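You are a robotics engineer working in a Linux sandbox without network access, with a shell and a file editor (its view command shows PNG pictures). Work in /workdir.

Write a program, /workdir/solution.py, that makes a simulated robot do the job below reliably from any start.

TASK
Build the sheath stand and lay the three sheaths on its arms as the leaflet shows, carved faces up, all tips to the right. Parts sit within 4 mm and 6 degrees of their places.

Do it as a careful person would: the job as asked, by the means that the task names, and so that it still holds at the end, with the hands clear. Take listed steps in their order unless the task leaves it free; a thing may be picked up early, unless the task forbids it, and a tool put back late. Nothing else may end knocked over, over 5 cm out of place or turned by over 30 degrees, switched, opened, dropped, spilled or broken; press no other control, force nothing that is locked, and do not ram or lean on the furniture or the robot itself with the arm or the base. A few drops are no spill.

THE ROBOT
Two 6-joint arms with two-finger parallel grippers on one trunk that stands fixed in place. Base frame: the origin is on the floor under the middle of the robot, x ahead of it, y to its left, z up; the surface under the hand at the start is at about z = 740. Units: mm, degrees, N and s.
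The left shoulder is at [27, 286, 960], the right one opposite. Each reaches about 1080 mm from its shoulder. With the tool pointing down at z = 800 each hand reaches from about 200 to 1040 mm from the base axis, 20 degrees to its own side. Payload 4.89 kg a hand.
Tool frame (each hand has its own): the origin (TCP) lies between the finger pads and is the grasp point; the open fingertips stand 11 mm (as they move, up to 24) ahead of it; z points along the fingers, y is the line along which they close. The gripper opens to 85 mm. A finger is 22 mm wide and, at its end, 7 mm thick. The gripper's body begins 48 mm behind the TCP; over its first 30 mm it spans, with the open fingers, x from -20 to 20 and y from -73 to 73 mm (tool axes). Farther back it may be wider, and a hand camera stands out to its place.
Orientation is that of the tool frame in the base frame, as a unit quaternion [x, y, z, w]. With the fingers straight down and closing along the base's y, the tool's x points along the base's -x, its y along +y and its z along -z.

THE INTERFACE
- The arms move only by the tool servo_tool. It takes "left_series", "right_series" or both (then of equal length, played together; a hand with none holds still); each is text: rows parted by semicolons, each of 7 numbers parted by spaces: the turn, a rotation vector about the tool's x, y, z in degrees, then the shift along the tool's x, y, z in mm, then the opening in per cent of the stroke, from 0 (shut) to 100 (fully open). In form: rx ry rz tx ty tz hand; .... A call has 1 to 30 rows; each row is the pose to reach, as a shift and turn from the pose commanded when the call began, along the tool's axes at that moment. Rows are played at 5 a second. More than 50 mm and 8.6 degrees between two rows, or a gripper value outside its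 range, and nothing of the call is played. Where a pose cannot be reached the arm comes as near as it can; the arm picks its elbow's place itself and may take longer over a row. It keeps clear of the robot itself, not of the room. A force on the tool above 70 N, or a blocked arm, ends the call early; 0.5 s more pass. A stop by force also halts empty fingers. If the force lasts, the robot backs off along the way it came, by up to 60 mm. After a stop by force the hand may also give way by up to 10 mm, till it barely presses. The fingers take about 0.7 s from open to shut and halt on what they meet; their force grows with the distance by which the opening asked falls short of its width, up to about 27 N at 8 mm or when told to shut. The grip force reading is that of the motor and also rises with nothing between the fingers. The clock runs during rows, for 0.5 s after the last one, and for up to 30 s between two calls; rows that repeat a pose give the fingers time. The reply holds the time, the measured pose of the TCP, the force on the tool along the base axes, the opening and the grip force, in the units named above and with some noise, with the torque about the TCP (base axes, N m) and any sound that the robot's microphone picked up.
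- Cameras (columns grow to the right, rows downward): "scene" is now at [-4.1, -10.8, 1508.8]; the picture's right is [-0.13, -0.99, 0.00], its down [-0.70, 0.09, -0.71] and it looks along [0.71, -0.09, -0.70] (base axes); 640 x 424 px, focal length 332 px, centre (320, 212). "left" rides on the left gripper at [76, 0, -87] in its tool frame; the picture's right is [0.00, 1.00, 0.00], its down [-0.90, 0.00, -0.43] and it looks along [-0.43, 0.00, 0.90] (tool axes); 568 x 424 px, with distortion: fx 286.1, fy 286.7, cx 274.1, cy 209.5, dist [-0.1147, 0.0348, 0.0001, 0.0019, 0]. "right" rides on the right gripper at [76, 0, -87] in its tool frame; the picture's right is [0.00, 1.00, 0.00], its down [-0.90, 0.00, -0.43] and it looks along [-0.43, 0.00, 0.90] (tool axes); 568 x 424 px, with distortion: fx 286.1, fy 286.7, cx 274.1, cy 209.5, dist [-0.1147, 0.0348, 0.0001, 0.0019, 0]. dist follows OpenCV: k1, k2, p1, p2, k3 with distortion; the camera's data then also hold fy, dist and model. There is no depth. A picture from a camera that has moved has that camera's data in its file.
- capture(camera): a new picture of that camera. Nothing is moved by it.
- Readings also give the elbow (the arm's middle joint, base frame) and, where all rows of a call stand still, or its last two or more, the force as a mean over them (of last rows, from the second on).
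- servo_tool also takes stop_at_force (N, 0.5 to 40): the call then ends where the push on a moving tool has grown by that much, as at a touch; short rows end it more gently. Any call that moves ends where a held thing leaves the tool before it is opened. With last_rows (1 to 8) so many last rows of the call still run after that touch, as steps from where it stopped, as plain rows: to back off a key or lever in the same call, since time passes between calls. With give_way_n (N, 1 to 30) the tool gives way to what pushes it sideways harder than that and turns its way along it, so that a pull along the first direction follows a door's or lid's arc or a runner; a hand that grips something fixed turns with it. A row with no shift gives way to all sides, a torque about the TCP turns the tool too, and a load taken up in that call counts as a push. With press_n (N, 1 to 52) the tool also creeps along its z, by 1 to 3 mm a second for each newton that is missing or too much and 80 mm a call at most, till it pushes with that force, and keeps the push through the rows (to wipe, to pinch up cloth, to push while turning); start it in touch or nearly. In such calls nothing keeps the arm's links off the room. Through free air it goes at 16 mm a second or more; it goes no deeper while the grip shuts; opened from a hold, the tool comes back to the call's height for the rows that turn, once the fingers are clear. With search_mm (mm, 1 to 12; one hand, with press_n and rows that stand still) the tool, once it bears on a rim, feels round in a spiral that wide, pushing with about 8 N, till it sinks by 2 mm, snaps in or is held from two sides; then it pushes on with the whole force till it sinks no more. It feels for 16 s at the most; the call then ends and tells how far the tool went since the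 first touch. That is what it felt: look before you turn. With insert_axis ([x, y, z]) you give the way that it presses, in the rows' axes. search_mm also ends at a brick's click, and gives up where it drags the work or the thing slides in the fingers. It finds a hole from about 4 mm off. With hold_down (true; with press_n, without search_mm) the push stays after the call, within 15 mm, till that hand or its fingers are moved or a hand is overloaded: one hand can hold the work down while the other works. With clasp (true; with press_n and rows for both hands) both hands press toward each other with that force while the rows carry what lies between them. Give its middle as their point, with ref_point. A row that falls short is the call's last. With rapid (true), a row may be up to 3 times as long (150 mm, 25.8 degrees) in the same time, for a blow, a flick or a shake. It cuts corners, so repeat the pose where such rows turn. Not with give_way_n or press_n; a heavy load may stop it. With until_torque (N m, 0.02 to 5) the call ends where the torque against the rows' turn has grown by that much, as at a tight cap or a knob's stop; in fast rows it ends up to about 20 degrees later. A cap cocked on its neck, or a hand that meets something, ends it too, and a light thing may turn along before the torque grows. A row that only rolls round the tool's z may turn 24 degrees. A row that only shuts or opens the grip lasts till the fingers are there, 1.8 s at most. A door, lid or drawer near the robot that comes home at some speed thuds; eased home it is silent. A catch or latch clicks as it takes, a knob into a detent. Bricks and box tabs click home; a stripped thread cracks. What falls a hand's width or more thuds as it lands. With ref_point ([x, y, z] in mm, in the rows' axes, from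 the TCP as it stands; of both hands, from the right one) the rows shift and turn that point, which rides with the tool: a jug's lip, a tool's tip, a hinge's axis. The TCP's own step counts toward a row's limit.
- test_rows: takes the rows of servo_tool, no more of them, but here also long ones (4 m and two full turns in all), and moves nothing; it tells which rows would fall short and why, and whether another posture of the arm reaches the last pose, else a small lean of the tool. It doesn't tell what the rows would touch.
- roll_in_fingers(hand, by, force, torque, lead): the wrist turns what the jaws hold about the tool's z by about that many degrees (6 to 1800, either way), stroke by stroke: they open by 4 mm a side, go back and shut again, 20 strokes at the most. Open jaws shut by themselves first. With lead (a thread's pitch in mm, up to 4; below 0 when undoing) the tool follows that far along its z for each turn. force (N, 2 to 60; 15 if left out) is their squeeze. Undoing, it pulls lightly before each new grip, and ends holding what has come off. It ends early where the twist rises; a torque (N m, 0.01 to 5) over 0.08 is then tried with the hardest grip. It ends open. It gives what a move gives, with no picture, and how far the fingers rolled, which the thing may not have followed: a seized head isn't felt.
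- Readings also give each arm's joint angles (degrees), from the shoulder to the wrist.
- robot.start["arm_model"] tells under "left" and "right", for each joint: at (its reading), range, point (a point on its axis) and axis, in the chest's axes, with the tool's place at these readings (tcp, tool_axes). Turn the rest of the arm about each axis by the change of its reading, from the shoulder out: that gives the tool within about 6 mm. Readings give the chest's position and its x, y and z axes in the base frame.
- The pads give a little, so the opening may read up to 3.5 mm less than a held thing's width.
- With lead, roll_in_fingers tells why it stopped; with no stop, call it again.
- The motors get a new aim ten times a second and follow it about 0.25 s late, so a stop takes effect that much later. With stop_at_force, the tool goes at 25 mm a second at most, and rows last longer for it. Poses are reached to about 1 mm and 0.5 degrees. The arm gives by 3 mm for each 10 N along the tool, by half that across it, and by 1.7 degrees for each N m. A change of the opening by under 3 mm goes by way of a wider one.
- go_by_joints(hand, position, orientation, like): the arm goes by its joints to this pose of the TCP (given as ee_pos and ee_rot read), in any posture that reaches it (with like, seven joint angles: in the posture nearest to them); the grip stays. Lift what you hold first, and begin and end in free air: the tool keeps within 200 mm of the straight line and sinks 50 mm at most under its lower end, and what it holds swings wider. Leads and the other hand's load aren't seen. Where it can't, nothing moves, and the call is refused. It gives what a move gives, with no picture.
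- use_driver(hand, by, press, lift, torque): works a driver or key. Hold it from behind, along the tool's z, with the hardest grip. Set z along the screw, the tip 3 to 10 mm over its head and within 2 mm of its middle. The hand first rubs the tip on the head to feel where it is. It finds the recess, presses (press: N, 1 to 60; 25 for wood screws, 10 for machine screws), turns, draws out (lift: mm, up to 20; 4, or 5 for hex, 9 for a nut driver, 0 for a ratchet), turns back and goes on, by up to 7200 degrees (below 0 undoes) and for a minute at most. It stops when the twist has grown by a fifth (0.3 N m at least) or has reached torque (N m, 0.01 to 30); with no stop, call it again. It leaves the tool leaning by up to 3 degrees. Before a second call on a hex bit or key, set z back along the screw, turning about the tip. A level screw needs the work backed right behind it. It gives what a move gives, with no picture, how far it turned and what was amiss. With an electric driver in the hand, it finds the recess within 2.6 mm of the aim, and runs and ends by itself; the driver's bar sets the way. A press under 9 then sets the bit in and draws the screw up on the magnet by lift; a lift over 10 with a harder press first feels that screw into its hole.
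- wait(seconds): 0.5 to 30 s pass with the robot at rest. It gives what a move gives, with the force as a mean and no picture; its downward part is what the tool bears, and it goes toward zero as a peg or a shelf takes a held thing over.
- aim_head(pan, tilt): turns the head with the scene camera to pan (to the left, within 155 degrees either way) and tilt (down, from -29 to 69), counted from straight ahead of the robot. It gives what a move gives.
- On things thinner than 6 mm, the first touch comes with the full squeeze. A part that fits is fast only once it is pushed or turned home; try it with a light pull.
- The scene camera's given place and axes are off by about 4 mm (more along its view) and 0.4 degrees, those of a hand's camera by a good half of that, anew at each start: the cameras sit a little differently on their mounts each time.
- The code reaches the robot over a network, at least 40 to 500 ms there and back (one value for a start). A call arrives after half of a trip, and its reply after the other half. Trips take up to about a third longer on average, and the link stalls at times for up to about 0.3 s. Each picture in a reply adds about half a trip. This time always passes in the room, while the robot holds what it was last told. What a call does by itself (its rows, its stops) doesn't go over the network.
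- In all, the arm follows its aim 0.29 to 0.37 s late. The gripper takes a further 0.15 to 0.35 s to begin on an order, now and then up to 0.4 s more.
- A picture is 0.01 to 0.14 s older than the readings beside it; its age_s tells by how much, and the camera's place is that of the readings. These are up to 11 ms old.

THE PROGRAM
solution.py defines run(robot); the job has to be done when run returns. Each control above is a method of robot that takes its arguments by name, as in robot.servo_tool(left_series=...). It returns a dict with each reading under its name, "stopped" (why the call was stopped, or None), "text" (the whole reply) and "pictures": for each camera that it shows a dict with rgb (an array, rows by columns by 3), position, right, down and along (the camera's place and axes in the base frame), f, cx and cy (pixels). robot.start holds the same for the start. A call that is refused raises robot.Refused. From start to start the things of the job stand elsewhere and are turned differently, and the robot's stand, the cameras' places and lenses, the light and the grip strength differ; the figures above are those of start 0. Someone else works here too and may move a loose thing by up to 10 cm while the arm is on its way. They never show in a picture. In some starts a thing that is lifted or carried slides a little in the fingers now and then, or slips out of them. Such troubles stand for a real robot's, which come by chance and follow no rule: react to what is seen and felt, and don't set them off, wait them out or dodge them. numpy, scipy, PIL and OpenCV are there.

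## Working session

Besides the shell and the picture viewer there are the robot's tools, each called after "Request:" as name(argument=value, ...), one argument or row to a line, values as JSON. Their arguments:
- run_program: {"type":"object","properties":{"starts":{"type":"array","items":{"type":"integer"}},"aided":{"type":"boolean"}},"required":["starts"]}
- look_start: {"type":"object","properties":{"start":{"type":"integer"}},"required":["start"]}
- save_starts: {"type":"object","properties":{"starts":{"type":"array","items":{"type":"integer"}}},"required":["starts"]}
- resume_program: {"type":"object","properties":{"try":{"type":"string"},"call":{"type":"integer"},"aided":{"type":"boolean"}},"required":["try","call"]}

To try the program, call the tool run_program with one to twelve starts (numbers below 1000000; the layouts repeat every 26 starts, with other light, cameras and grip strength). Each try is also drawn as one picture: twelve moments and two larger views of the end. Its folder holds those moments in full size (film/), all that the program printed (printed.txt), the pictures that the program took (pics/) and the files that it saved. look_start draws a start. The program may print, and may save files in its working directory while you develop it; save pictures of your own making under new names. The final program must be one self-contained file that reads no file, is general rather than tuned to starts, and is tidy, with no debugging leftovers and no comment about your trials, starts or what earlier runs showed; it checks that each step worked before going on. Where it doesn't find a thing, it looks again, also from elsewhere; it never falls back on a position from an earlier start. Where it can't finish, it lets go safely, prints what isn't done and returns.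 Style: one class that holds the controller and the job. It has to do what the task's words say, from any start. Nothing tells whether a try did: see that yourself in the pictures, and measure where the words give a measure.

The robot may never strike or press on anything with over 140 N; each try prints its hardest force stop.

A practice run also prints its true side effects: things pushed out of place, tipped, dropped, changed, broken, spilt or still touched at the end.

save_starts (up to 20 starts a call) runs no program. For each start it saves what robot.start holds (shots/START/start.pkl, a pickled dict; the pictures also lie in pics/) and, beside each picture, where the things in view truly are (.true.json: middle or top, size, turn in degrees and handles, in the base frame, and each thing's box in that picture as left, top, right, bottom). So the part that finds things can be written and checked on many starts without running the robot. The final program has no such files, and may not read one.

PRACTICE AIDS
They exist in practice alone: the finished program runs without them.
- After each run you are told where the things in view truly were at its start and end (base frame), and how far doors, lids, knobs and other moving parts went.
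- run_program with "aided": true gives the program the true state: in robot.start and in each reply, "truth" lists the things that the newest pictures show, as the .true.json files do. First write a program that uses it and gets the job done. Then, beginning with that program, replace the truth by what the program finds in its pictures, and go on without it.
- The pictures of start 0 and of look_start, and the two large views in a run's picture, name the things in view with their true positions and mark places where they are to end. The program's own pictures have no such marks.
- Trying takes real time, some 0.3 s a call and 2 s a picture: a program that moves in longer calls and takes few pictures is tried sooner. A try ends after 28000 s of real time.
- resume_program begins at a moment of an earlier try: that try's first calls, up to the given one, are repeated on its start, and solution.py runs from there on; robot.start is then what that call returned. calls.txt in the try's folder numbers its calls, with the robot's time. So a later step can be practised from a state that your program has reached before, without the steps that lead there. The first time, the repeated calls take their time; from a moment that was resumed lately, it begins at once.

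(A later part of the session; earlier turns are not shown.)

```bash
cd /workdir; sed -n 1,430p src/40_class.py
```

```text
# ---------------------------------------------------------------- the job

def joint(out, depth, force, tips, slack, beyond=.5, lean=np.eye(4), way=None, release=PLAY + 1):
    """How a kind of part goes to its seat, in the base's frame.

    out, depth: the way out of the joint, and how deep it is. force: the push that means it has caught.
    tips: the part's points that have to meet the joint. slack: how far it may shift and turn once it is in.
    beyond: how far it is pushed past its seat. lean: its pose in the hand at that time, from the seat.
    way: the shifts by which it leaves the joint. release: how much the fingers open to let it go.
    """
    way = np.array([out * (depth + 3), out * (depth + 15)] if way is None else way)
    return Record(out=out, depth=depth, force=force, tips=np.array(tips, float), firm=firmness(*slack),
                  free=np.where(out, 1, .5 if depth else 1), beyond=beyond, lean=lean, way=way, release=release)


ENDS = [(-POST_X, 0, 0), (POST_X, 0, 0)]
JOINTS = {"upright": joint(EZ, 20, 8, [(0, 0, -113)], ((2, 2, .15), (.3, .3, 1.5))),
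          "rail": joint(EZ, 26, 5, ENDS, (2, 1)),
          "arm": joint(-EY, 20.5, 2, [(0, 42.7, -5.6)], (2, 3), 2.0),
          "finial": joint(EZ, 11.5, 4, [(0, 0, -14.5)], (2, 3)),
          "sheath": joint(EZ, 0, 1.5, ENDS, ((4, 4, .3), (1.5, .2, 3)), 2.0, pose((0, 5.8, 5.5), (-18, 0, .6)),
                          [(0, -24 * k, 3 + 6.5 * k) for k in range(4)], 31)}
POSTS = [pose((x, POST_Y, 107)) for x in (-POST_X, POST_X)]

# The leaflet's steps: the kind of part and its seat in the base's frame.
STEPS = [Record(number=k, name=name, seat=seat, joint=JOINTS[name.split()[-1]]) for k, (name, seat) in enumerate(chain(
    [("upright", post) for post in POSTS],
    [("rail", pose((0, POST_Y + 14.1, 195.7)))],
    [("arm", post @ pose((0, -49.3, z + 5.6))) for z in HOLES_Z for post in POSTS],
    [("finial", post @ pose((0, DOWEL_Y, 116.7))) for post in POSTS],
    [(name + " sheath", pose((0, -26, 121.2 + z))) for name, z in zip(("dark", "red", "pale"), HOLES_Z)]))]

LIFT = np.array([(0, 0, 20), (0, 0, 45)])
SURVEY = [((640, 330, 1200), 0, -2), ((720, 260, 1150), 0, 14), ((800, 450, 1080), -75, 12)]
SURE = .42                          # the score from which a fit is believed
NOTHING = np.zeros((0, 3, 5))


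class StandBuilder:
    """Builds the sheath stand and lays the sheaths on it. A step that goes wrong raises RuntimeError."""

    def __init__(self, robot):
        self.robot = robot
        self.parts = [Record(number=k, name=name, model=KIT[name], T=None, last=None, hand=None, seat=None, step=None)
                      for k, name in enumerate(["base"] + [step.name for step in STEPS])]
        self.base = self.parts[0]
        self.mounts = {hand: np.eye(4) for hand in HANDS}
        self.mount_weights = block_diag(*[firmness(3, .4)] * 2)
        self.table_hue = dict.fromkeys(HANDS)
        self.room = self.reserved = NOTHING
        self.zone = self.site = self.lens = None
        self.ready = self.reviewed = False
        self.setbacks, self.dice = 0, np.random.default_rng(0)
        self.read(robot.start)
        self.opening = dict.fromkeys(HANDS, STROKE)

    # ------------------------------------------------------------ moving

    def read(self, reply):
        self.reply = reply
        self.tool = {hand: pose(reply[hand + "_ee_pos"], Rotation.from_quat(reply[hand + "_ee_rot"]).as_matrix())
                     for hand in HANDS}
        self.width = {hand: reply[hand + "_grip_width"] for hand in HANDS}
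        for part in self.parts:
            if part.hand:
                part.T = self.tool[part.hand] @ part.held

    def load_of(self, hand):
        return next((part for part in self.parts if part.hand == hand), None)

    def arm(self, hand):
        return limbs(hand, self.tool[hand][None], self.width[hand])[0]

    def things(self, *left_out):
        """Boxes round the room's things and all parts whose place is known."""
        return np.concatenate([self.room] + [placed(part.T, part.model.boxes) for part in self.parts
                                             if part.T is not None and part not in left_out])

    def shaken(self, costs, scale):
        """The costs with a random part that grows with each setback, so that a failed choice is not made for ever."""
        return costs + self.dice.random(len(costs)) * scale * self.setbacks

    def servo(self, hand, poses, **options):
        """One call: the tool goes through the poses. Returns why it was stopped, or None."""
        rows = [[*turn_of(step), *step[:3, 3], self.opening[hand] / STROKE * 100]
                for step in inverse(self.tool[hand]) @ np.array(poses)]
        series = ";".join(" ".join(f"{value:.3f}" for value in row) for row in rows)
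        self.read(self.robot.servo_tool(**{hand + "_series": series}, **options))
        part = self.load_of(hand)
        if part and self.width[hand] < part.width - 6:
            self.lose(part)
            raise RuntimeError(f"the {part.name} slipped out of the {hand} hand")
        return self.reply["stopped"]

    def follow(self, hand, poses):
        """Takes the tool through free air, in as many calls as it needs."""
        poses = list(poses)
        while poses:
            poses = straight(self.tool[hand], poses[0], 48, 8.3) + poses[1:]
            stopped = self.servo(hand, poses[:30])
            far, turn = apart(self.tool[hand], poses[:30][-1])
            if stopped or far > 15 or turn > 5:
                raise RuntimeError(f"the {hand} arm did not get there: {stopped or 'it fell short'}")
            poses = poses[30:]

    def glide(self, hand, goal, mm=25.0):
        self.follow(hand, straight(self.tool[hand], goal, mm, 5) + [goal])

    def settle(self, hand, goal, points, tolerance, axis):
        """Glides to the goal and corrects till some points of the tool's frame are right, seen along an axis."""
        for _ in range(4):
            self.glide(hand, goal, 10)
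            if np.linalg.norm(np.cross(carry(self.tool[hand] - goal, points), axis), axis=1).max() < tolerance:
                break

    def push(self, hand, shift, force, mm=1.5):
        """Moves the tool slowly in a straight line till it meets a force. Returns whether it did."""
        goal = shifted(self.tool[hand], shift)
        poses = straight(self.tool[hand], goal, max(mm, np.linalg.norm(shift) / 28))
        return bool(self.servo(hand, poses + [goal], stop_at_force=force))

    def set_opening(self, hand, width):
        self.opening[hand] = min(width, STROKE)
        self.servo(hand, [self.tool[hand]])

    def route_to(self, hand, goal):
        part = self.load_of(hand)
        load = placed(part.held, part.model.boxes) if part else ()
        fixed = np.concatenate([self.things(part), self.arm(OTHER[hand])])
        if room_at(hand, goal[None], self.opening[hand] or self.width[hand], fixed)[0] < -2:
            return None
        width = max(self.width[hand], self.opening[hand])
        return route(hand, self.tool[hand], goal, width, load, fixed, self.zone[0][0] + 10 if part else 0)

    def travel(self, hand, goal, beyond=()):
        """Goes to the goal round all that is known; the other arm makes room for it and for the poses beyond."""
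        other, poses = OTHER[hand], np.array([goal, *beyond])
        crowded = room_at(hand, poses, self.width[hand], self.arm(other), 40).min() < 20
        way = None if crowded and not self.load_of(other) else self.route_to(hand, goal)
        if way is None and not self.load_of(other):
            self.park(other)
            way = self.route_to(hand, goal)
        if way is None:
            raise RuntimeError(f"no free way for the {hand} arm")
        self.follow(hand, way + [goal])

    def park(self, hand):
        """Takes an arm out of the way; if the other one bars it, that goes first."""
        for mover in (hand, OTHER[hand], hand):
            if apart(self.tool[hand], PARKED[hand])[0] > 20:
                self.follow(mover, self.route_to(mover, PARKED[mover]) or [])
        if apart(self.tool[hand], PARKED[hand])[0] > 20:
            raise RuntimeError(f"no free way to park the {hand} arm")

    # ------------------------------------------------------------ looking

    def view(self, hand):
        picture = self.robot.capture(camera=hand)["pictures"][hand]
        view = make_view(picture, hand, self.mounts[hand], self.table_hue[hand], dict(self.tool),
                         np.concatenate([self.arm(h) for h in HANDS]))
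        if self.table_hue[hand] is None:
            self.table_hue[hand] = view.table
        self.lens = view
        return view

    def guess(self, part):
        """What is known of a part's pose, as the start of a fit."""
        if part.hand:
            firm = firmness_about(part.held[1, :3], .15, 6, 1.5 if part.name == "finial" else 6, .25)
        else:
            firm = part.step.joint.firm if part.step else resting(part.T)
        return Record(model=part.model, T=part.held if part.hand else part.T, firm=firm, hand=part.hand,
                      screens=self.things(part))

    def lying_parts(self):
        return [part for part in self.parts if part.hand is None and part.seat is None]

    def missing(self):
        return [part for part in self.parts if part.T is None]

    def lose(self, part):
        part.last = part.last if part.T is None else part.T[:3, 3]
        part.T = part.hand = part.seat = part.step = None

    def search(self, views, rests=None):
        """Looks in the views for the parts whose place is not known, the large ones first."""
        for name in sorted({part.name for part in self.missing()}, key=lambda name: -KIT[name].half.prod()):
            parts, model = [part for part in self.missing() if part.name == name], KIT[name]
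            riders = [part for part in self.parts if part.step and name == "base"]
            core = np.concatenate([model.core] + [placed(part.seat, part.model.core) for part in riders])
            found = find_lying(Record(**{**vars(model), "core": core}), views, self.things(*riders), len(parts),
                               model.rests[:rests], ((520, 1260), (-790, 770)))
            for part, guess in zip(parts, found):
                if guess.score > (SURE if rests is None else SURE / 2):
                    self.put(part, guess.T)

    def observe(self, views):
        """Follows the lying parts in the views; one that is not where it was is looked for."""
        parts = [part for part in self.lying_parts() if part.T is not None]
        guesses = [self.guess(part) for part in parts]
        fit(guesses, views, SEEK)
        for part, guess in zip(parts, guesses):
            if guess.sight > .5 and guess.score > SURE:
                self.put(part, guess.T)
            elif guess.sight > .6 and guess.score < SURE * .8:
                self.lose(part)
        self.search(views)

    def put(self, part, T):
        """Notes where a part is; what is mounted goes with the base."""
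        if part is self.base:
            for other in self.parts:
                if other.seat is not None:
                    other.T = T @ other.seat
        part.T = T

    def overview(self):
        """Pictures of the whole table from both hands."""
        views = []
        for place, turn, pitch in SURVEY:
            for hand in HANDS:
                self.opening[hand] = STROKE
                self.follow(hand, self.route_to(hand, MIRROR[hand] @ camera_at(place, turn, pitch) @ MIRROR[hand]) or [])
            views += [self.view(hand) for hand in HANDS]
        return views

    def calibrate(self, guesses, views, reaches):
        """Fits the guesses, and learns from them how the cameras sit on the hands."""
        corrections, weights = fit(guesses, views, reaches, self.mount_weights)
        self.mount_weights = inverse(inverse(weights) + inverse(block_diag(*[firmness(.15, .025)] * 2)))
        for hand in HANDS:
            self.mounts[hand] = self.mounts[hand] @ corrections[hand]
        for view in views:
            view.T = view.T @ corrections[view.hand]

    def survey(self):
        """The first look: finds the leaflet and all parts, and learns how the cameras sit."""
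        views = self.overview()
        for hand in HANDS:
            self.travel(hand, MIRROR[hand] @ camera_at((760, 120, 1050), 60, -5) @ MIRROR[hand])
            views.append(self.view(hand))
        leaflet = find_leaflet(views)
        if leaflet is None:
            raise RuntimeError("the leaflet was not found")
        self.room = np.array([box((-8, 8), (-218, 218), (0, 305), leaflet @ pose(turn=EY * 27))])
        self.search(views, 2)
        found = [part for part in self.parts if part.T is not None]
        guesses = [self.guess(part) for part in found]
        self.calibrate(guesses, views, (8, 8, 6, 6, 4, 4, 3, 3, 2, 2))
        for part, guess in zip(found, guesses):
            part.T = guess.T if guess.score > SURE and part.name == "upright" else None
        self.search(views, 1)
        self.search(views)
        self.furnish(leaflet)

    def furnish(self, leaflet):
        """Notes the wall, the next bench and the part of the table to work on, going by the leaflet in its middle."""
        x, y = leaflet[:2, 3]
        self.zone = (x - 465, y - 520), (x, y + 520)
        self.room = np.concatenate([self.room[:1], [box((-500, 1500), (y - 900, y - 775), (0, 2000)),
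                                                    box((500, 1500), (y + 725, 1500), (0, 1050))]])

    def look_around(self):
        """Looks for the missing parts: first where they were last, then all over the table."""
        places = [(*part.last[:2], TABLE) for part in self.missing() if part.last is not None] * 2
        places += [(x, y, TABLE) for x in (860, 680, 1030) for y in (0, 220, -220, 440, -440, 620, -620)]
        views = []
        for k, place in enumerate(np.array(places, float)):
            hands = sorted(HANDS, key=lambda hand: -place[1] * MIRROR[hand][1, 1] + 300 * (hand == HANDS[k % 2]))
            for hand in hands:
                if not self.load_of(hand):
                    self.opening[hand] = STROKE
                    if self.take_vantage(hand, place, [], NOTHING, (55, 70), (260, 320)):
                        views.append(self.view(hand))
                        self.observe(views[-3:])
                        break
            if not self.missing():
                return
        raise RuntimeError(f"the {self.missing()[0].name} was not found")

    def vantages(self, hand, target, parts, busy, rises, distances):
        """Tool poses from which the camera tells best how the parts lie round a target, the best first."""
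        sights = [-heading(turn) * np.cos(rise) - EZ * np.sin(rise)
                  for turn in range(0, 360, 15) for rise in np.radians(rises)]
        places = np.array([facing(sight, -EZ, target - sight * far) for sight in sights for far in distances])
        tools = places[:, None] @ np.array([pose(turn=EZ * roll) for roll in range(0, 360, 30)]) @ inverse(CAMERA)
        q = joints(hand, tools)
        costs = np.where(leeway(q) > 6, effort(q, joints(hand, self.tool[hand])) / 30, np.inf)
        fixed, reached = np.concatenate([self.things(), busy, self.arm(OTHER[hand])]), np.isfinite(costs)
        costs[reached] += np.where(room_at(hand, tools[reached], self.opening[hand], fixed, 25) > 24, 0, np.inf)
        tools, costs = tools[np.arange(len(tools)), costs.argmin(1)], self.shaken(costs.min(1), .1)
        order = np.argsort(costs)[:min(np.isfinite(costs).sum(), 120)]
        for part in parts:
            guess, point = self.guess(part), carry(inverse(part.T), target)
            screens = np.concatenate([guess.screens, self.arm(OTHER[hand])])
            known = guess.firm + weights_from(self.lens, self.tool[OTHER[hand]] @ CAMERA, part.model, part.T, screens) / 4
            for k in order:
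                own = np.concatenate([screens, hands_at(tools[k], self.opening[hand])])
                costs[k] += doubt(known + weights_from(self.lens, tools[k] @ CAMERA, part.model, part.T, own), point)
        return tools[order[np.argsort(costs[order])]]

    def take_vantage(self, hand, target, parts, busy, rises=(22, 36, 50, 65), distances=(170, 220, 280)):
        """Takes the hand to where it sees the parts round a target well. Returns whether it found such a place."""
        for tool in self.vantages(hand, target, parts, busy, rises, distances)[:8]:
            way = self.route_to(hand, tool)
            if way is not None:
                self.follow(hand, way + [tool])
                return True
        return False

    # ------------------------------------------------------------ taking things up

    def placings(self, hand, grips, goals, way, fixed, enough=40, least=1.5):
        """Cost of setting a part down with each grip, and the goal that is best for it; the first are preferred."""
        tools = (goals[:, None] @ grips.tools).reshape(-1, 4, 4)
        costs = (grips.costs + .1 * np.arange(len(goals))[:, None]).ravel()
        costs = self.shaken(costs, .5) + effort(joints(hand, tools), joints(hand, PARKED[hand])) / 6
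        costs = strain(hand, tools, np.tile(grips.widths, len(goals)), way, fixed, costs, enough, least)
        costs = costs.reshape(len(goals), -1)
        return costs.min(0), costs.argmin(0)

    def meeting(self, part, giver, grip, width, takes, fixed, start):
        """The best way to hand a part over: cost, the part's pose, and the taker's grip and width; or None."""
        taker, costs = OTHER[giver], crowding(takes, grip, width)
        best = np.argsort(costs)[:min(np.isfinite(costs).sum(), 8)]
        if not len(best):
            return None
        poses = np.array([shifted(TURNS, (self.zone[0][0] + x, self.site[1, 3] + y, z))
                          for x in (70, 130) for y in (-130, 0, 130) for z in (880, 950, 1030)]).reshape(-1, 4, 4)
        q = joints(giver, poses @ grip)
        reached = np.minimum(leeway(q), leeway(joints(giver, backed(poses @ grip, STANDOFF)))) > 8
        poses, first = poses[reached], effort(q[reached], start) / 4 + (poses[reached, 2, 3] - TABLE) / 150
        options = []
        for k in best:
            tools = poses @ takes.tools[k]
            q = joints(taker, tools)
            total = first + costs[k] + effort(q, takes.ends[k]) / 4
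            total[np.minimum(leeway(q), leeway(joints(taker, backed(tools, STANDOFF)))) < 8] = np.inf
            options += [(total[n], n, k) for n in np.argsort(total)[:25] if np.isfinite(total[n])]
        if not options:
            return None
        costs, places, chosen = (list(column) for column in zip(*sorted(options)))
        poses, takes = poses[places], subset(takes, chosen)
        giving, taking = (np.stack([limbs(hand, backed(poses @ tools, back), widths + PLAY) for back in (0, STANDOFF)], 1)
                          for hand, tools, widths in ((giver, grip, width), (taker, takes.tools, takes.widths)))
        for k, T in enumerate(poses):
            both = np.concatenate([*giving[k], *taking[k], placed(T, part.model.boxes)])
            if (lowest(both) > TABLE + 45 and gaps(giving[k, :, -11:], np.concatenate(taking[k]), 40).min() > 30
                    and gaps(both[None], fixed, 26)[0] > 25):
                return Record(cost=costs[k], T=T, grip=takes.tools[k], width=takes.widths[k])
        return None

    def takings(self, hand, part, goals, way, fixed):
        """The grips with which a hand could set the part down, with its joint angles as it does so."""
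        grips = grips_of(part.name)
        costs, best = self.placings(hand, grips, goals, way, fixed, 200)
        takes = subset(Record(tools=grips.tools, widths=grips.widths, costs=costs), np.isfinite(costs))
        takes.ends = joints(hand, goals[best[np.isfinite(costs)]] @ takes.tools)
        return takes

    def relays(self, hand, part, takes):
        """The grips in which a hand could hold a part for the other hand to get one of its best takes."""
        grips = grips_of(part.name)
        costs = [crowding(grips, takes.tools[k], takes.widths[k]) for k in np.argsort(takes.costs)[:6]]
        return Record(tools=grips.tools, widths=grips.widths, ends=np.tile(joints(hand, PARKED[hand]), (len(grips.costs), 1)),
                      costs=self.shaken(np.min([grips.costs + np.inf, *costs], axis=0), .5))

    def pickings(self, hand, part, fixed, enough=400):
        """The grips with which a hand could take a part from the table."""
        grips = grips_from_above(part.name, part.T)
        tools = part.T @ grips.tools
        grips.costs = strain(hand, tools, grips.widths, LIFT, fixed,
                             grips.costs + effort(joints(hand, tools), joints(hand, PARKED[hand])) / 6, enough)
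        return subset(grips, np.isfinite(grips.costs))

    def choose_grip(self, parts, goals, way):
        """Which part to take up, and how: best so that it can go to a goal directly or through the other hand."""
        picks = [(part, hand, self.pickings(hand, part, self.things(part))) for part in parts for hand in HANDS]
        picks = [(part, hand, grips) for part, hand, grips in picks if len(grips.costs)]
        options = []
        for n, (part, hand, grips) in enumerate(picks):
            costs = self.placings(hand, grips, goals, way, self.things(part))[0]
            options += [(costs.min(), n, costs.argmin())] if np.isfinite(costs.min()) else []
        if not options or min(options)[0] > 12:
            for n, (part, hand, grips) in enumerate(picks):
                fixed = self.things(part)
                takes = self.takings(OTHER[hand], part, goals, way, fixed)
                plans = ((k, self.meeting(part, hand, grips.tools[k], grips.widths[k], takes, fixed,
                                          joints(hand, part.T @ grips.tools[k])))
                         for k in np.argsort(grips.costs)[:60])
                options += islice(((grips.costs[k] + plan.cost, n, k) for k, plan in plans if plan), 6)
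        if not picks:
            raise RuntimeError(f"no way to take the {parts[0].name} up")
        _, n, k = min(options or [(grips.costs.min(), n, grips.costs.argmin()) for n, (*_, grips) in enumerate(picks)])
        part, hand, grips = picks[n]
        return part, hand, grips.tools[k], grips.widths[k]

    def close_on(self, hand, part, place, grip, width):
        """Moves the open fingers in along themselves and shuts them on the part."""
        tool, opening = place @ grip, self.opening[hand]
        self.settle(hand, backed(tool, 28), np.zeros((1, 3)), 1.0, tool[:3, 2])
        if self.push(hand, (tool - self.tool[hand])[:3, 3], 8, 5):
            self.glide(hand, backed(tool, STANDOFF))
            raise RuntimeError(f"the fingers met something on their way to the {part.name}")
        off = inverse(self.tool[hand]) @ tool
        self.set_opening(hand, 0)
        if abs(self.width[hand] - width) > (1.4 if width < 15 else 3):
            self.set_opening(hand, opening)
            self.glide(hand, backed(tool, STANDOFF))
            if part in self.lying_parts():
                self.lose(part)
            raise RuntimeError(f"the fingers did not close on the {part.name}")
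        part.hand, part.width = hand, self.width[hand]
        part.held = pose(off[:3, 3] * (1, 0, 1), turn_of(off) * (0, 1, 0)) @ inverse(grip)
        part.T = self.tool[hand] @ part.held

    def take(self, part, hand, grip, width):
        """Grips a lying part after a look from right above it. Returns False if that shows it has moved."""
        before = part.T
        self.opening[hand] = width + PLAY
        self.travel(hand, backed(before @ grip, STANDOFF), [before @ grip])
        view = self.view(hand)
        self.observe([view])
        if self.missing():
            raise RuntimeError(f"the {self.missing()[0].name} is not where it was")
        self.put(part, best_lying(self.guess(part), view))
        if "sheath" in part.name:
            top = part.T @ pose(turn=EX * 180 * (part.T[2, 2] < 0))
```

```bash
cd /workdir; sed -n 431,867p src/40_class.py
```

```text
            faces = {True: top, False: top @ pose(turn=EX * 180), None: part.T}
            part.T = faces[carved(view, part.model, top, self.things(part))]
        if max(apart(before, part.T)) > 12 or room_at(hand, (part.T @ grip)[None], width + PLAY, self.things(part))[0] < 0:
            return False
        self.close_on(hand, part, part.T, grip, width)
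        return True

    def pick(self, parts, goals, way):
        """Takes one of the parts up from the table, and returns it."""
        for _ in range(4):
            part, hand, grip, width = self.choose_grip(parts, goals, way)
            if self.take(part, hand, grip, width):
                self.glide(hand, shifted(self.tool[hand], LIFT[-1]), 15)
                return part
        raise RuntimeError(f"the {parts[0].name} keeps moving")

    def check_hold(self, part, views):
        """Finds how a held part really lies in the fingers. Returns whether it was seen."""
        rings = [[pose((6 * x, 0, 6 * z), EY * 8 * turn) @ part.held for x, z, turn in product(steps, repeat=3)]
                 for steps in (range(-1, 2), range(-3, 4))]
        best = refit(self.guess(part), views, *rings)
        if best.score < SURE * .8:
            return False
        part.held, part.T = best.T, self.tool[part.hand] @ best.T
        return True

    def hand_over(self, part, goals, way):
        """Passes a part to the other hand, for that to set it down or else to pass it back. Returns whether it can."""
        giver, taker, fixed = part.hand, OTHER[part.hand], self.things(part)

        def meet(takes):
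            return self.meeting(part, giver, inverse(part.held), part.width, takes, fixed, joints(giver, self.tool[giver]))

        plan = (meet(self.takings(taker, part, goals, way, fixed))
                or meet(self.relays(taker, part, self.takings(giver, part, goals, way, fixed))))
        if plan is None:
            return False
        self.park(taker)
        self.travel(giver, plan.T @ inverse(part.held))
        self.opening[taker] = plan.width + PLAY
        self.travel(taker, backed(part.T @ plan.grip, STANDOFF))
        if not self.check_hold(part, [self.view(hand) for hand in HANDS]):
            raise RuntimeError(f"the {part.name} is not seen in the {giver} hand")
        if room_at(taker, (part.T @ plan.grip)[None], plan.width + PLAY, self.arm(giver))[0] > 7:
            width = part.width
            self.close_on(taker, part, part.T, plan.grip, plan.width)
            self.set_opening(giver, width + PLAY + 2)
            self.glide(giver, backed(self.tool[giver], STANDOFF))
        return True

    def goal_for(self, part, goals, way):
        """Index of the goal that suits the present grip best, or None."""
        grip = Record(tools=inverse(part.held)[None], widths=np.array([part.width]), costs=np.zeros(1))
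        costs, best = self.placings(part.hand, grip, goals, way, self.things(part), least=-.5)
        return best[0] if np.isfinite(costs[0]) else None

    def fetch(self, parts, goals, way):
        """Gets one of the parts into a hand. Returns it and the index of a goal that it can go to, or None for that."""
        self.empty_hands(parts)
        part = next((part for part in parts if part.hand), None) or self.pick(parts, goals, way)
        for _ in range(4):
            if self.goal_for(part, goals, way) is not None or not self.hand_over(part, goals, way):
                break
        return part, self.goal_for(part, goals, way)

    def let_go(self, part, play):
        """Opens the fingers and draws the hand back."""
        hand, part.hand = part.hand, None
        self.set_opening(hand, part.width + play)
        self.glide(hand, backed(self.tool[hand], STANDOFF), 15)

    # ------------------------------------------------------------ making room

    def free_spots(self, part, up, near):
        """Some poses, unlike each other, in which a part could lie away from the stand with an axis up."""
        (front, right), (_, left) = self.zone
        places = level_grid((front + 25, 960), (right, left), 25.0, 0).reshape(-1, 3)
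        spots = np.concatenate([shifted(np.tile(lying(part.model, up, (0, 0), turn), (len(places), 1, 1)), places)
                                for turn in range(0, 360, 30)])
        boxes = placed(spots, part.model.boxes)
        room = gaps(boxes, np.concatenate([self.things(part), self.reserved]), 40)
        inside = (boxes[..., 0, 3] - np.abs(boxes[..., 0, :3] * boxes[..., 4]).sum(-1)).min(1) > front
        costs = np.add(*apart(pose(near, part.T[:3, :3]), spots)) - 10 * room + np.maximum(spots[:, 0, 3] - 850, 0) * 3
        costs, chosen = np.where(inside & (room > 15), self.shaken(costs, 60), np.inf), []
        while len(chosen) < 16 and np.isfinite(costs.min()):
            chosen.append(costs.argmin())
            costs[np.add(*apart(spots[chosen[-1]], spots)) < 70] = np.inf
        return spots[chosen]

    def set_down(self, part, goals):
        """Brings a part to one of some places on the table."""
        index = self.fetch([part], goals, LIFT)[1]
        if index is None:
            raise RuntimeError(f"no way to lay the {part.name} down")
        hand, goal = part.hand, goals[index]
        self.travel(hand, shifted(goal, LIFT[-1]) @ inverse(part.held), [goal @ inverse(part.held)])
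        self.check_hold(part, [self.view(hand)])
        self.glide(hand, shifted(goal, LIFT[0]) @ inverse(part.held), 12)
        self.push(hand, -LIFT[0] - EZ, 7)
        self.let_go(part, PLAY + 1)
        part.T = goal
        self.observe([self.view(hand)])

    def put_aside(self, part, near=None):
        """Lays a part on a free place, near where it is or near a given point, without turning it over if it can."""
        choices = [self.free_spots(part, up, part.T[:3, 3] if near is None else near)
                   for up in part.model.rests if part.hand or part.T[2, :3] @ up > .9]
        choices = [spots for spots in choices if len(spots)]
        if not choices:
            raise RuntimeError(f"no free place for the {part.name}")
        direct = (spots for spots in choices if part.hand and self.goal_for(part, spots, LIFT) is not None)
        self.set_down(part, next(direct, choices[0]))

    def shed(self, part):
        """Lowers a part, however it lies in the fingers, till it touches a free place on the table, and lets go."""
        hand, fixed, height = part.hand, self.things(part), EZ * 2 * part.model.half.max()
        (front, right), (_, left) = self.zone
        tools = np.array([facing(-EZ, heading(turn), place) for turn in range(0, 360, 45)
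                          for place in level_grid((front + 90, 900), (right, left), 50.0, TABLE + 27).reshape(-1, 3)])
        room = np.minimum(gaps(placed(tools @ part.held, part.model.boxes), fixed, 50),
                          room_at(hand, tools, part.width + 30, fixed, 50))
        for k in np.argsort(np.add(*apart(self.tool[hand], tools)) / 30 - room)[:20]:
            way = self.route_to(hand, shifted(tools[k], height))
            if way is not None:
                self.follow(hand, way + [shifted(tools[k], height)])
                self.push(hand, -height, 4)
                self.let_go(part, 30)
                return self.lose(part)
        raise RuntimeError(f"no way to let the {part.name} go")

    def empty_hands(self, kept=()):
        for part in self.parts:
            if part.hand and part not in kept:
                with suppress(RuntimeError):
                    self.put_aside(part)
                if part.hand:
                    self.park(OTHER[part.hand])
                    self.shed(part)

    def well_sited(self, T):
        """Whether a base at T faces the robot where both hands can work on it."""
        return (T[0, 3] < 932 and abs(T[1, 3]) < 135 and -T[1, 0] > np.cos(np.radians(28))
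                and gaps(placed(T, self.base.model.core)[None], self.room)[0] > 25)

    def plan_slide(self):
        """How to slide the base to a good site, or else toward one, with few things in the way."""
        base = self.base
        turns = (np.arange(-200, 201, 10) - (turn_of(base.T)[2] + 90) % 10)
        moves = np.array(list(product(np.arange(800, 981, 15) - base.T[0, 3], np.arange(-120, 121, 20) - base.T[1, 3], turns)))
        poses = slides(base.T, moves, 11)
        boxes, sites = placed(poses, base.model.core)[:, :, 0], poses[:, -1]
        askew = np.degrees(np.arccos(np.clip(-sites[:, 1, 0], -1, 1)))
        costs = (np.abs(sites[:, 0, 3] - 860) / 60 + np.abs(sites[:, 1, 3]) / 100 + askew / 10 + np.abs(moves[:, 2]) / 200
                 + 30 * ((askew > 15) | (sites[:, 0, 3] > 925)))
        for part in self.lying_parts()[1:]:
            costs += grazes(boxes, placed(part.T, part.model.boxes)) * (3 + part.model.half.max() / 30)
        costs[grazes(boxes, self.room) | (gaps(boxes[:, -1:], self.room, 50) < 45)] = np.inf
        picks = [(hand, self.pickings(hand, base, self.things(base))) for hand in HANDS]
        for k in np.argsort(costs)[:np.isfinite(costs).sum()]:
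            for hand, grips in picks:
                tools = poses[k] @ grips.tools[:, None]
                q = joints(hand, np.concatenate([tools, backed(tools[:, -1:], STANDOFF)], 1))
                fits = (leeway(q).min(1) > 4) & (np.abs(np.diff(q, axis=1)).max((1, 2)) < 60)
                for n in sorted(np.nonzero(fits)[0], key=lambda n: grips.costs[n] + 20 * grips.tools[n, 2, 2]):
                    if room_at(hand, tools[n], grips.widths[n] + PLAY, self.room).min() > 10:
                        return Record(move=moves[k], poses=poses[k], hand=hand, grip=grips.tools[n], width=grips.widths[n])
        raise RuntimeError("no way to slide the base")

    def slide_base(self, plan):
        """Pinches the base between a mortise and its end, and slides it over the table."""
        base, hand = self.base, plan.hand
        self.park(OTHER[hand])
        if self.take(base, hand, plan.grip, plan.width):
            count = 3 + int(max(np.linalg.norm(plan.move[:2]) / 4, abs(plan.move[2]) / 3))
            level = facing(EZ, base.T[:3, 1], (*base.T[:2, 3], TABLE + base.model.half[2]))
            poses = slides(level, plan.move[None], count)[0]
            self.follow(hand, shifted(poses, EZ) @ inverse(base.held))
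            self.let_go(base, PLAY + 1)
            base.T = poses[-1]
            self.observe([self.view(hand)])

    def in_the_way(self, poses):
        """A lying part that bars the base's way, or that could not be taken up once the stand has grown; or None."""
        boxes = placed(poses, self.base.model.core)[:, 0]
        for part in self.lying_parts()[1:]:
            if grazes(boxes[None], placed(part.T, part.model.boxes))[0]:
                return part
            if self.well_sited(self.site) and apart(part.T, self.site)[0] < 330:
                last = max(k for k, step in enumerate(STEPS) if step.name == part.name)
                fixed = np.concatenate([self.room, boxes[-1:]] + [placed(self.site @ step.seat, KIT[step.name].boxes)
                                                                  for step in STEPS[:last]])
                if not any((self.pickings(hand, part, fixed, 10).costs < 6).any() for hand in HANDS):
                    return part
        return None

    def prepare_site(self):
        """Takes one step toward a base that faces the robot, with room to work round it."""
        self.ready = False
        self.empty_hands()
        plan = None if self.well_sited(self.base.T) else self.plan_slide()
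        poses = plan.poses if plan else self.base.T[None]
        self.site = poses[-1]
        self.reserved = np.concatenate([placed(poses, self.base.model.core)[:, 0],
                                        [box((-190, 190), (-150, 300), (-14, 200), self.site)]])
        part = self.in_the_way(poses)
        if part:
            self.put_aside(part)
        elif plan:
            self.slide_base(plan)
        else:
            self.ready = True

    # ------------------------------------------------------------ building

    def sitter(self, step):
        """The part that has been brought to a step's seat, or None."""
        return next((part for part in self.parts if part.step is step), None)

    def hosts_of(self, step):
        """The parts that take or bear a step's part."""
        if step.name == "upright":
            return [self.base]
        return [self.sitter(post) for post in STEPS[:2] if post.seat[0, 3] * step.seat[0, 3] >= 0]

    def frame_of(self, step):
        """The base's frame, going by the parts that bear a step's part."""
        if step.name == "upright":
            return self.base.T
        hosts = self.hosts_of(step)
        frames = [host.T @ inverse(host.seat) for host in hosts]
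        if len(hosts) == 1:
            return frames[0]
        left, right = (carry(frame, step.seat[:3, 3] + EX * host.seat[0, 3]) for frame, host in zip(frames, hosts))
        return facing(EZ, np.cross(EZ, right - left), (left + right) / 2) @ pose(-step.seat[:3, 3])

    def align(self, part, step):
        """Measures a held part and the parts that are to take it, with both cameras."""
        views, hosts = [self.view(hand) for hand in HANDS], self.hosts_of(step)
        self.check_hold(part, views)
        self.follow_base(views)
        guesses = [self.guess(part)] + [refit(self.guess(host), views, around(host.T, 2.5, (EX, EY))) for host in hosts]
        self.calibrate(guesses, views, (6, 5, 4, 3, 2, 2))
        for one, guess in zip((part, *hosts), guesses):
            if guess.score < SURE * .8:
                self.observe(views)
                raise RuntimeError(f"the {one.name} is not seen where it should be")
        part.held, part.T = guesses[0].T, self.tool[part.hand] @ guesses[0].T
        for host, guess in zip(hosts, guesses[1:]):
            self.put(host, guess.T)

    def follow_base(self, views):
        """Measures the base anew if the views show that it has moved, and takes all on it to be in its seat."""
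        still, moved = self.guess(self.base), self.guess(self.base)
        still.firm = firmness(.08, .03)
        fit([still, moved], views, SEEK)
        self.put(self.base, moved.T if moved.sight > .3 and moved.score > max(still.score + .15, SURE) else self.base.T)

    def rock_in(self, part, step, aim):
        """Eases the rail off the uprights' tops into their slots: one lower edge first, up to the wall, then righted."""
        hand, frame = part.hand, self.frame_of(step)

        def tool(side, y, z, tilt):
            edge = pose(aim[:3, 3] - EY * 6 * side)
            return frame @ edge @ pose((0, y * side, 13 + z), EX * tilt * side) @ inverse(edge) @ aim @ inverse(part.held)

        side = max((1, -1), key=lambda side: room_at(hand, tool(side, 2, 0, 10)[None], part.width,
                                                     self.arm(OTHER[hand]), 60)[0])
        self.glide(hand, shifted(self.tool[hand], EZ * 3), 3)
        self.settle(hand, tool(side, 2, 3, 10), carry(part.held, step.joint.tips), .7, EZ)
        self.push(hand, -EZ * 5.5, 2.5)
        self.servo(hand, [tool(side, *row) for row in (
            (1, -1.8, 10), (0, -1.8, 10), (-1, -1.8, 10), (-2, -1.8, 10), (-2, -2.4, 9), (-2, -3, 8), (-2, -3.6, 6),
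            (-1.5, -4.3, 4), (-1, -5, 2), (0, -6, 0), (0, -6, 0))], stop_at_force=6)

    def insert(self, part, step, aim):
        """Pushes a held part home. Where it catches, it is drawn out and tried a little to the side."""
        hand, fitting = part.hand, step.joint
        out = self.frame_of(step)[:3, :3] @ fitting.out

        def short():
            return ((carry(part.T, fitting.tips) - carry(self.frame_of(step) @ aim, fitting.tips)) @ out).max()

        for attempt in range(14):
            if attempt % 2 == 0 and attempt:
                self.align(part, step)
            aside = carry(facing(fitting.out, EX), heading(137.5 * attempt)) * .38 * np.sqrt(attempt)
            hover = self.frame_of(step) @ shifted(aim, fitting.way[0] + aside)
            self.settle(hand, hover @ inverse(part.held), carry(part.held, fitting.tips), .55, out)
            for again in range(3):
                self.push(hand, -out * (short() + fitting.beyond), fitting.force * (1 + bool(again)))
                if step.name == "rail" and 8 < short() < 17 and not again:
                    self.rock_in(part, step, aim)
                    self.push(hand, -out * (short() + fitting.beyond), fitting.force)
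                if short() > 3:
                    break
                self.align(part, step)
                if short() < 1 + again / 2:
                    return
            self.glide(hand, shifted(self.tool[hand], out * (fitting.depth + 4 - short())), 4)
        raise RuntimeError(f"the {part.name} does not go in")

    def inspect(self, steps, views):
        """Measures how the parts of these steps sit. One that is not seen twice running counts as missing."""
        self.follow_base(views)
        for step in filter(self.sitter, STEPS[:2] + [step for step in steps if step.name != "upright"]):
            part = self.sitter(step)
            part.T = seat = self.frame_of(step) @ part.seat
            guess = refit(self.guess(part), views, around(seat, 5, np.eye(3)))
            seen = guess.score > SURE * .8
            part.T = guess.T if seen else seat
            part.miss = carry(inverse(seat) @ part.T, step.joint.tips / 2) - step.joint.tips / 2
            if step in steps and (seen or guess.sight > .4):
                if not seen and not part.sits:
                    self.lose(part)
                part.sits = seen and np.linalg.norm(part.miss * step.joint.free, axis=1).max() < 3

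    def look_over(self, steps):
        """Inspects mounted parts from where both hands see them well."""
        parts = [self.sitter(step) for step in steps]
        target = np.mean([part.T[:3, 3] for part in parts], axis=0)
        for hand in HANDS:
            self.opening[hand] = STROKE
            self.park(hand)
        for hand in HANDS:
            self.take_vantage(hand, target, parts[-2:], NOTHING, (20, 35, 50), (200, 250) if len(parts) < 3 else (290, 330))
        self.inspect(steps, [self.view(hand) for hand in HANDS])

    def regrip(self, part, step, way):
        """Takes hold again of a mounted part that does not sit right."""
        grips, place = grips_of(part.name), part.T @ step.joint.lean
        costs = {hand: self.placings(hand, grips, place[None], way, self.things(part))[0] for hand in HANDS}
        hand = min(HANDS, key=lambda hand: costs[hand].min() + apart(self.tool[hand], place)[0] / 100)
        if np.isinf(costs[hand].min()):
            raise RuntimeError(f"no way to take the {part.name} again")
        k = costs[hand].argmin()
        self.opening[hand] = grips.widths[k] + step.joint.release
        self.travel(hand, backed(place @ grips.tools[k], STANDOFF), [place @ grips.tools[k]])
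        self.close_on(hand, part, place, grips.tools[k], grips.widths[k])
        part.seat = part.step = None

    def mount(self, step):
        """One of the leaflet's steps: takes a part to its seat, lets go and looks how it sits."""
        fitting, part, self.reviewed = step.joint, self.sitter(step), False
        way = fitting.way @ self.base.T[:3, :3].T
        if part:
            seat, shifts = part.seat, []
            self.regrip(part, step, way)
        else:
            seats, shifts = step.seat @ KIT[step.name].twins, fitting.way[::-1]
            loose = [part for part in self.parts if part.name == step.name and part.step is None]
            part, index = self.fetch(loose, self.frame_of(step) @ seats @ fitting.lean, way)
            if index is None:
                self.put_aside(part, carry(self.base.T, -EY * 220))
                raise RuntimeError(f"the {part.name} had to be laid down for another grip")
            seat = seats[index]
        hand, aim = part.hand, seat @ fitting.lean

        def tool(shift):
            return self.frame_of(step) @ shifted(aim, shift) @ inverse(part.held)

        tools = [tool(shift) for shift in (0, *fitting.way)]
        if len(shifts):
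            self.travel(hand, tools[-1], tools)
        busy = np.concatenate(limbs(hand, np.array([backed(tools[0], STANDOFF), *tools]), part.width + PLAY))
        target = carry(self.frame_of(step) @ shifted(aim, fitting.way[0]), fitting.tips.mean(0))
        self.take_vantage(OTHER[hand], target, [part, *self.hosts_of(step)], busy)
        self.align(part, step)
        if self.goal_for(part, (self.frame_of(step) @ aim)[None], way) is None:
            raise RuntimeError(f"the {part.name} has slid too far in the fingers")
        for shift in shifts[:-1] if len(shifts) > 2 else ():
            self.glide(hand, tool(shift), 10)
        try:
            self.insert(part, step, aim)
        except RuntimeError:
            for shift in fitting.way:
                self.glide(hand, tool(shift), 5)
            raise
        self.let_go(part, fitting.release)
        part.seat, part.step, part.sits = seat, step, True
        self.inspect([step], [self.view(h) for h in HANDS])

    def undone(self):
        return [step for step in STEPS if not (self.sitter(step) and self.sitter(step).sits)]

    # ------------------------------------------------------------ the whole job

    def advance(self):
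        """Does the next piece of the work."""
        if self.zone is None:
            self.survey()
        elif self.missing():
            self.look_around()
        elif not self.ready or not self.sitter(STEPS[0]) and max(apart(self.base.T, self.site)) > 15:
            self.prepare_site()
        elif not self.undone():
            self.look_over(STEPS)
            self.reviewed = True
        else:
            step = self.undone()[0]
            if self.sitter(step):
                self.look_over([step])
            if step in self.undone() and not self.missing():
                self.mount(step)

    def recover(self):
        """Gets the hands clear after a setback; after several, starts afresh with empty hands and a new look."""
        for hand in HANDS:
            if not self.load_of(hand):
                self.set_opening(hand, max(self.opening[hand], 25))
                self.park(hand)
        if self.setbacks > 1 and self.zone:
            self.empty_hands()
            self.observe(self.overview())

    def run(self):
        for _ in range(120):
            left = len(self.undone())
            if self.reviewed and not left or self.setbacks > 9:
                break
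            try:
                self.advance()
            except (RuntimeError, self.robot.Refused) as trouble:
                print("Trouble:", trouble)
                self.setbacks += 1
                with suppress(RuntimeError, self.robot.Refused):
                    self.recover()
            if len(self.undone()) < left:
                self.setbacks = 0
        for hand in HANDS:
            with suppress(RuntimeError, self.robot.Refused):
                self.empty_hands()
                self.park(hand)
        print("Not done: " + ", ".join(step.name for step in self.undone()) if self.undone() else "The stand is built.")


def run(robot):
    StandBuilder(robot).run()
```

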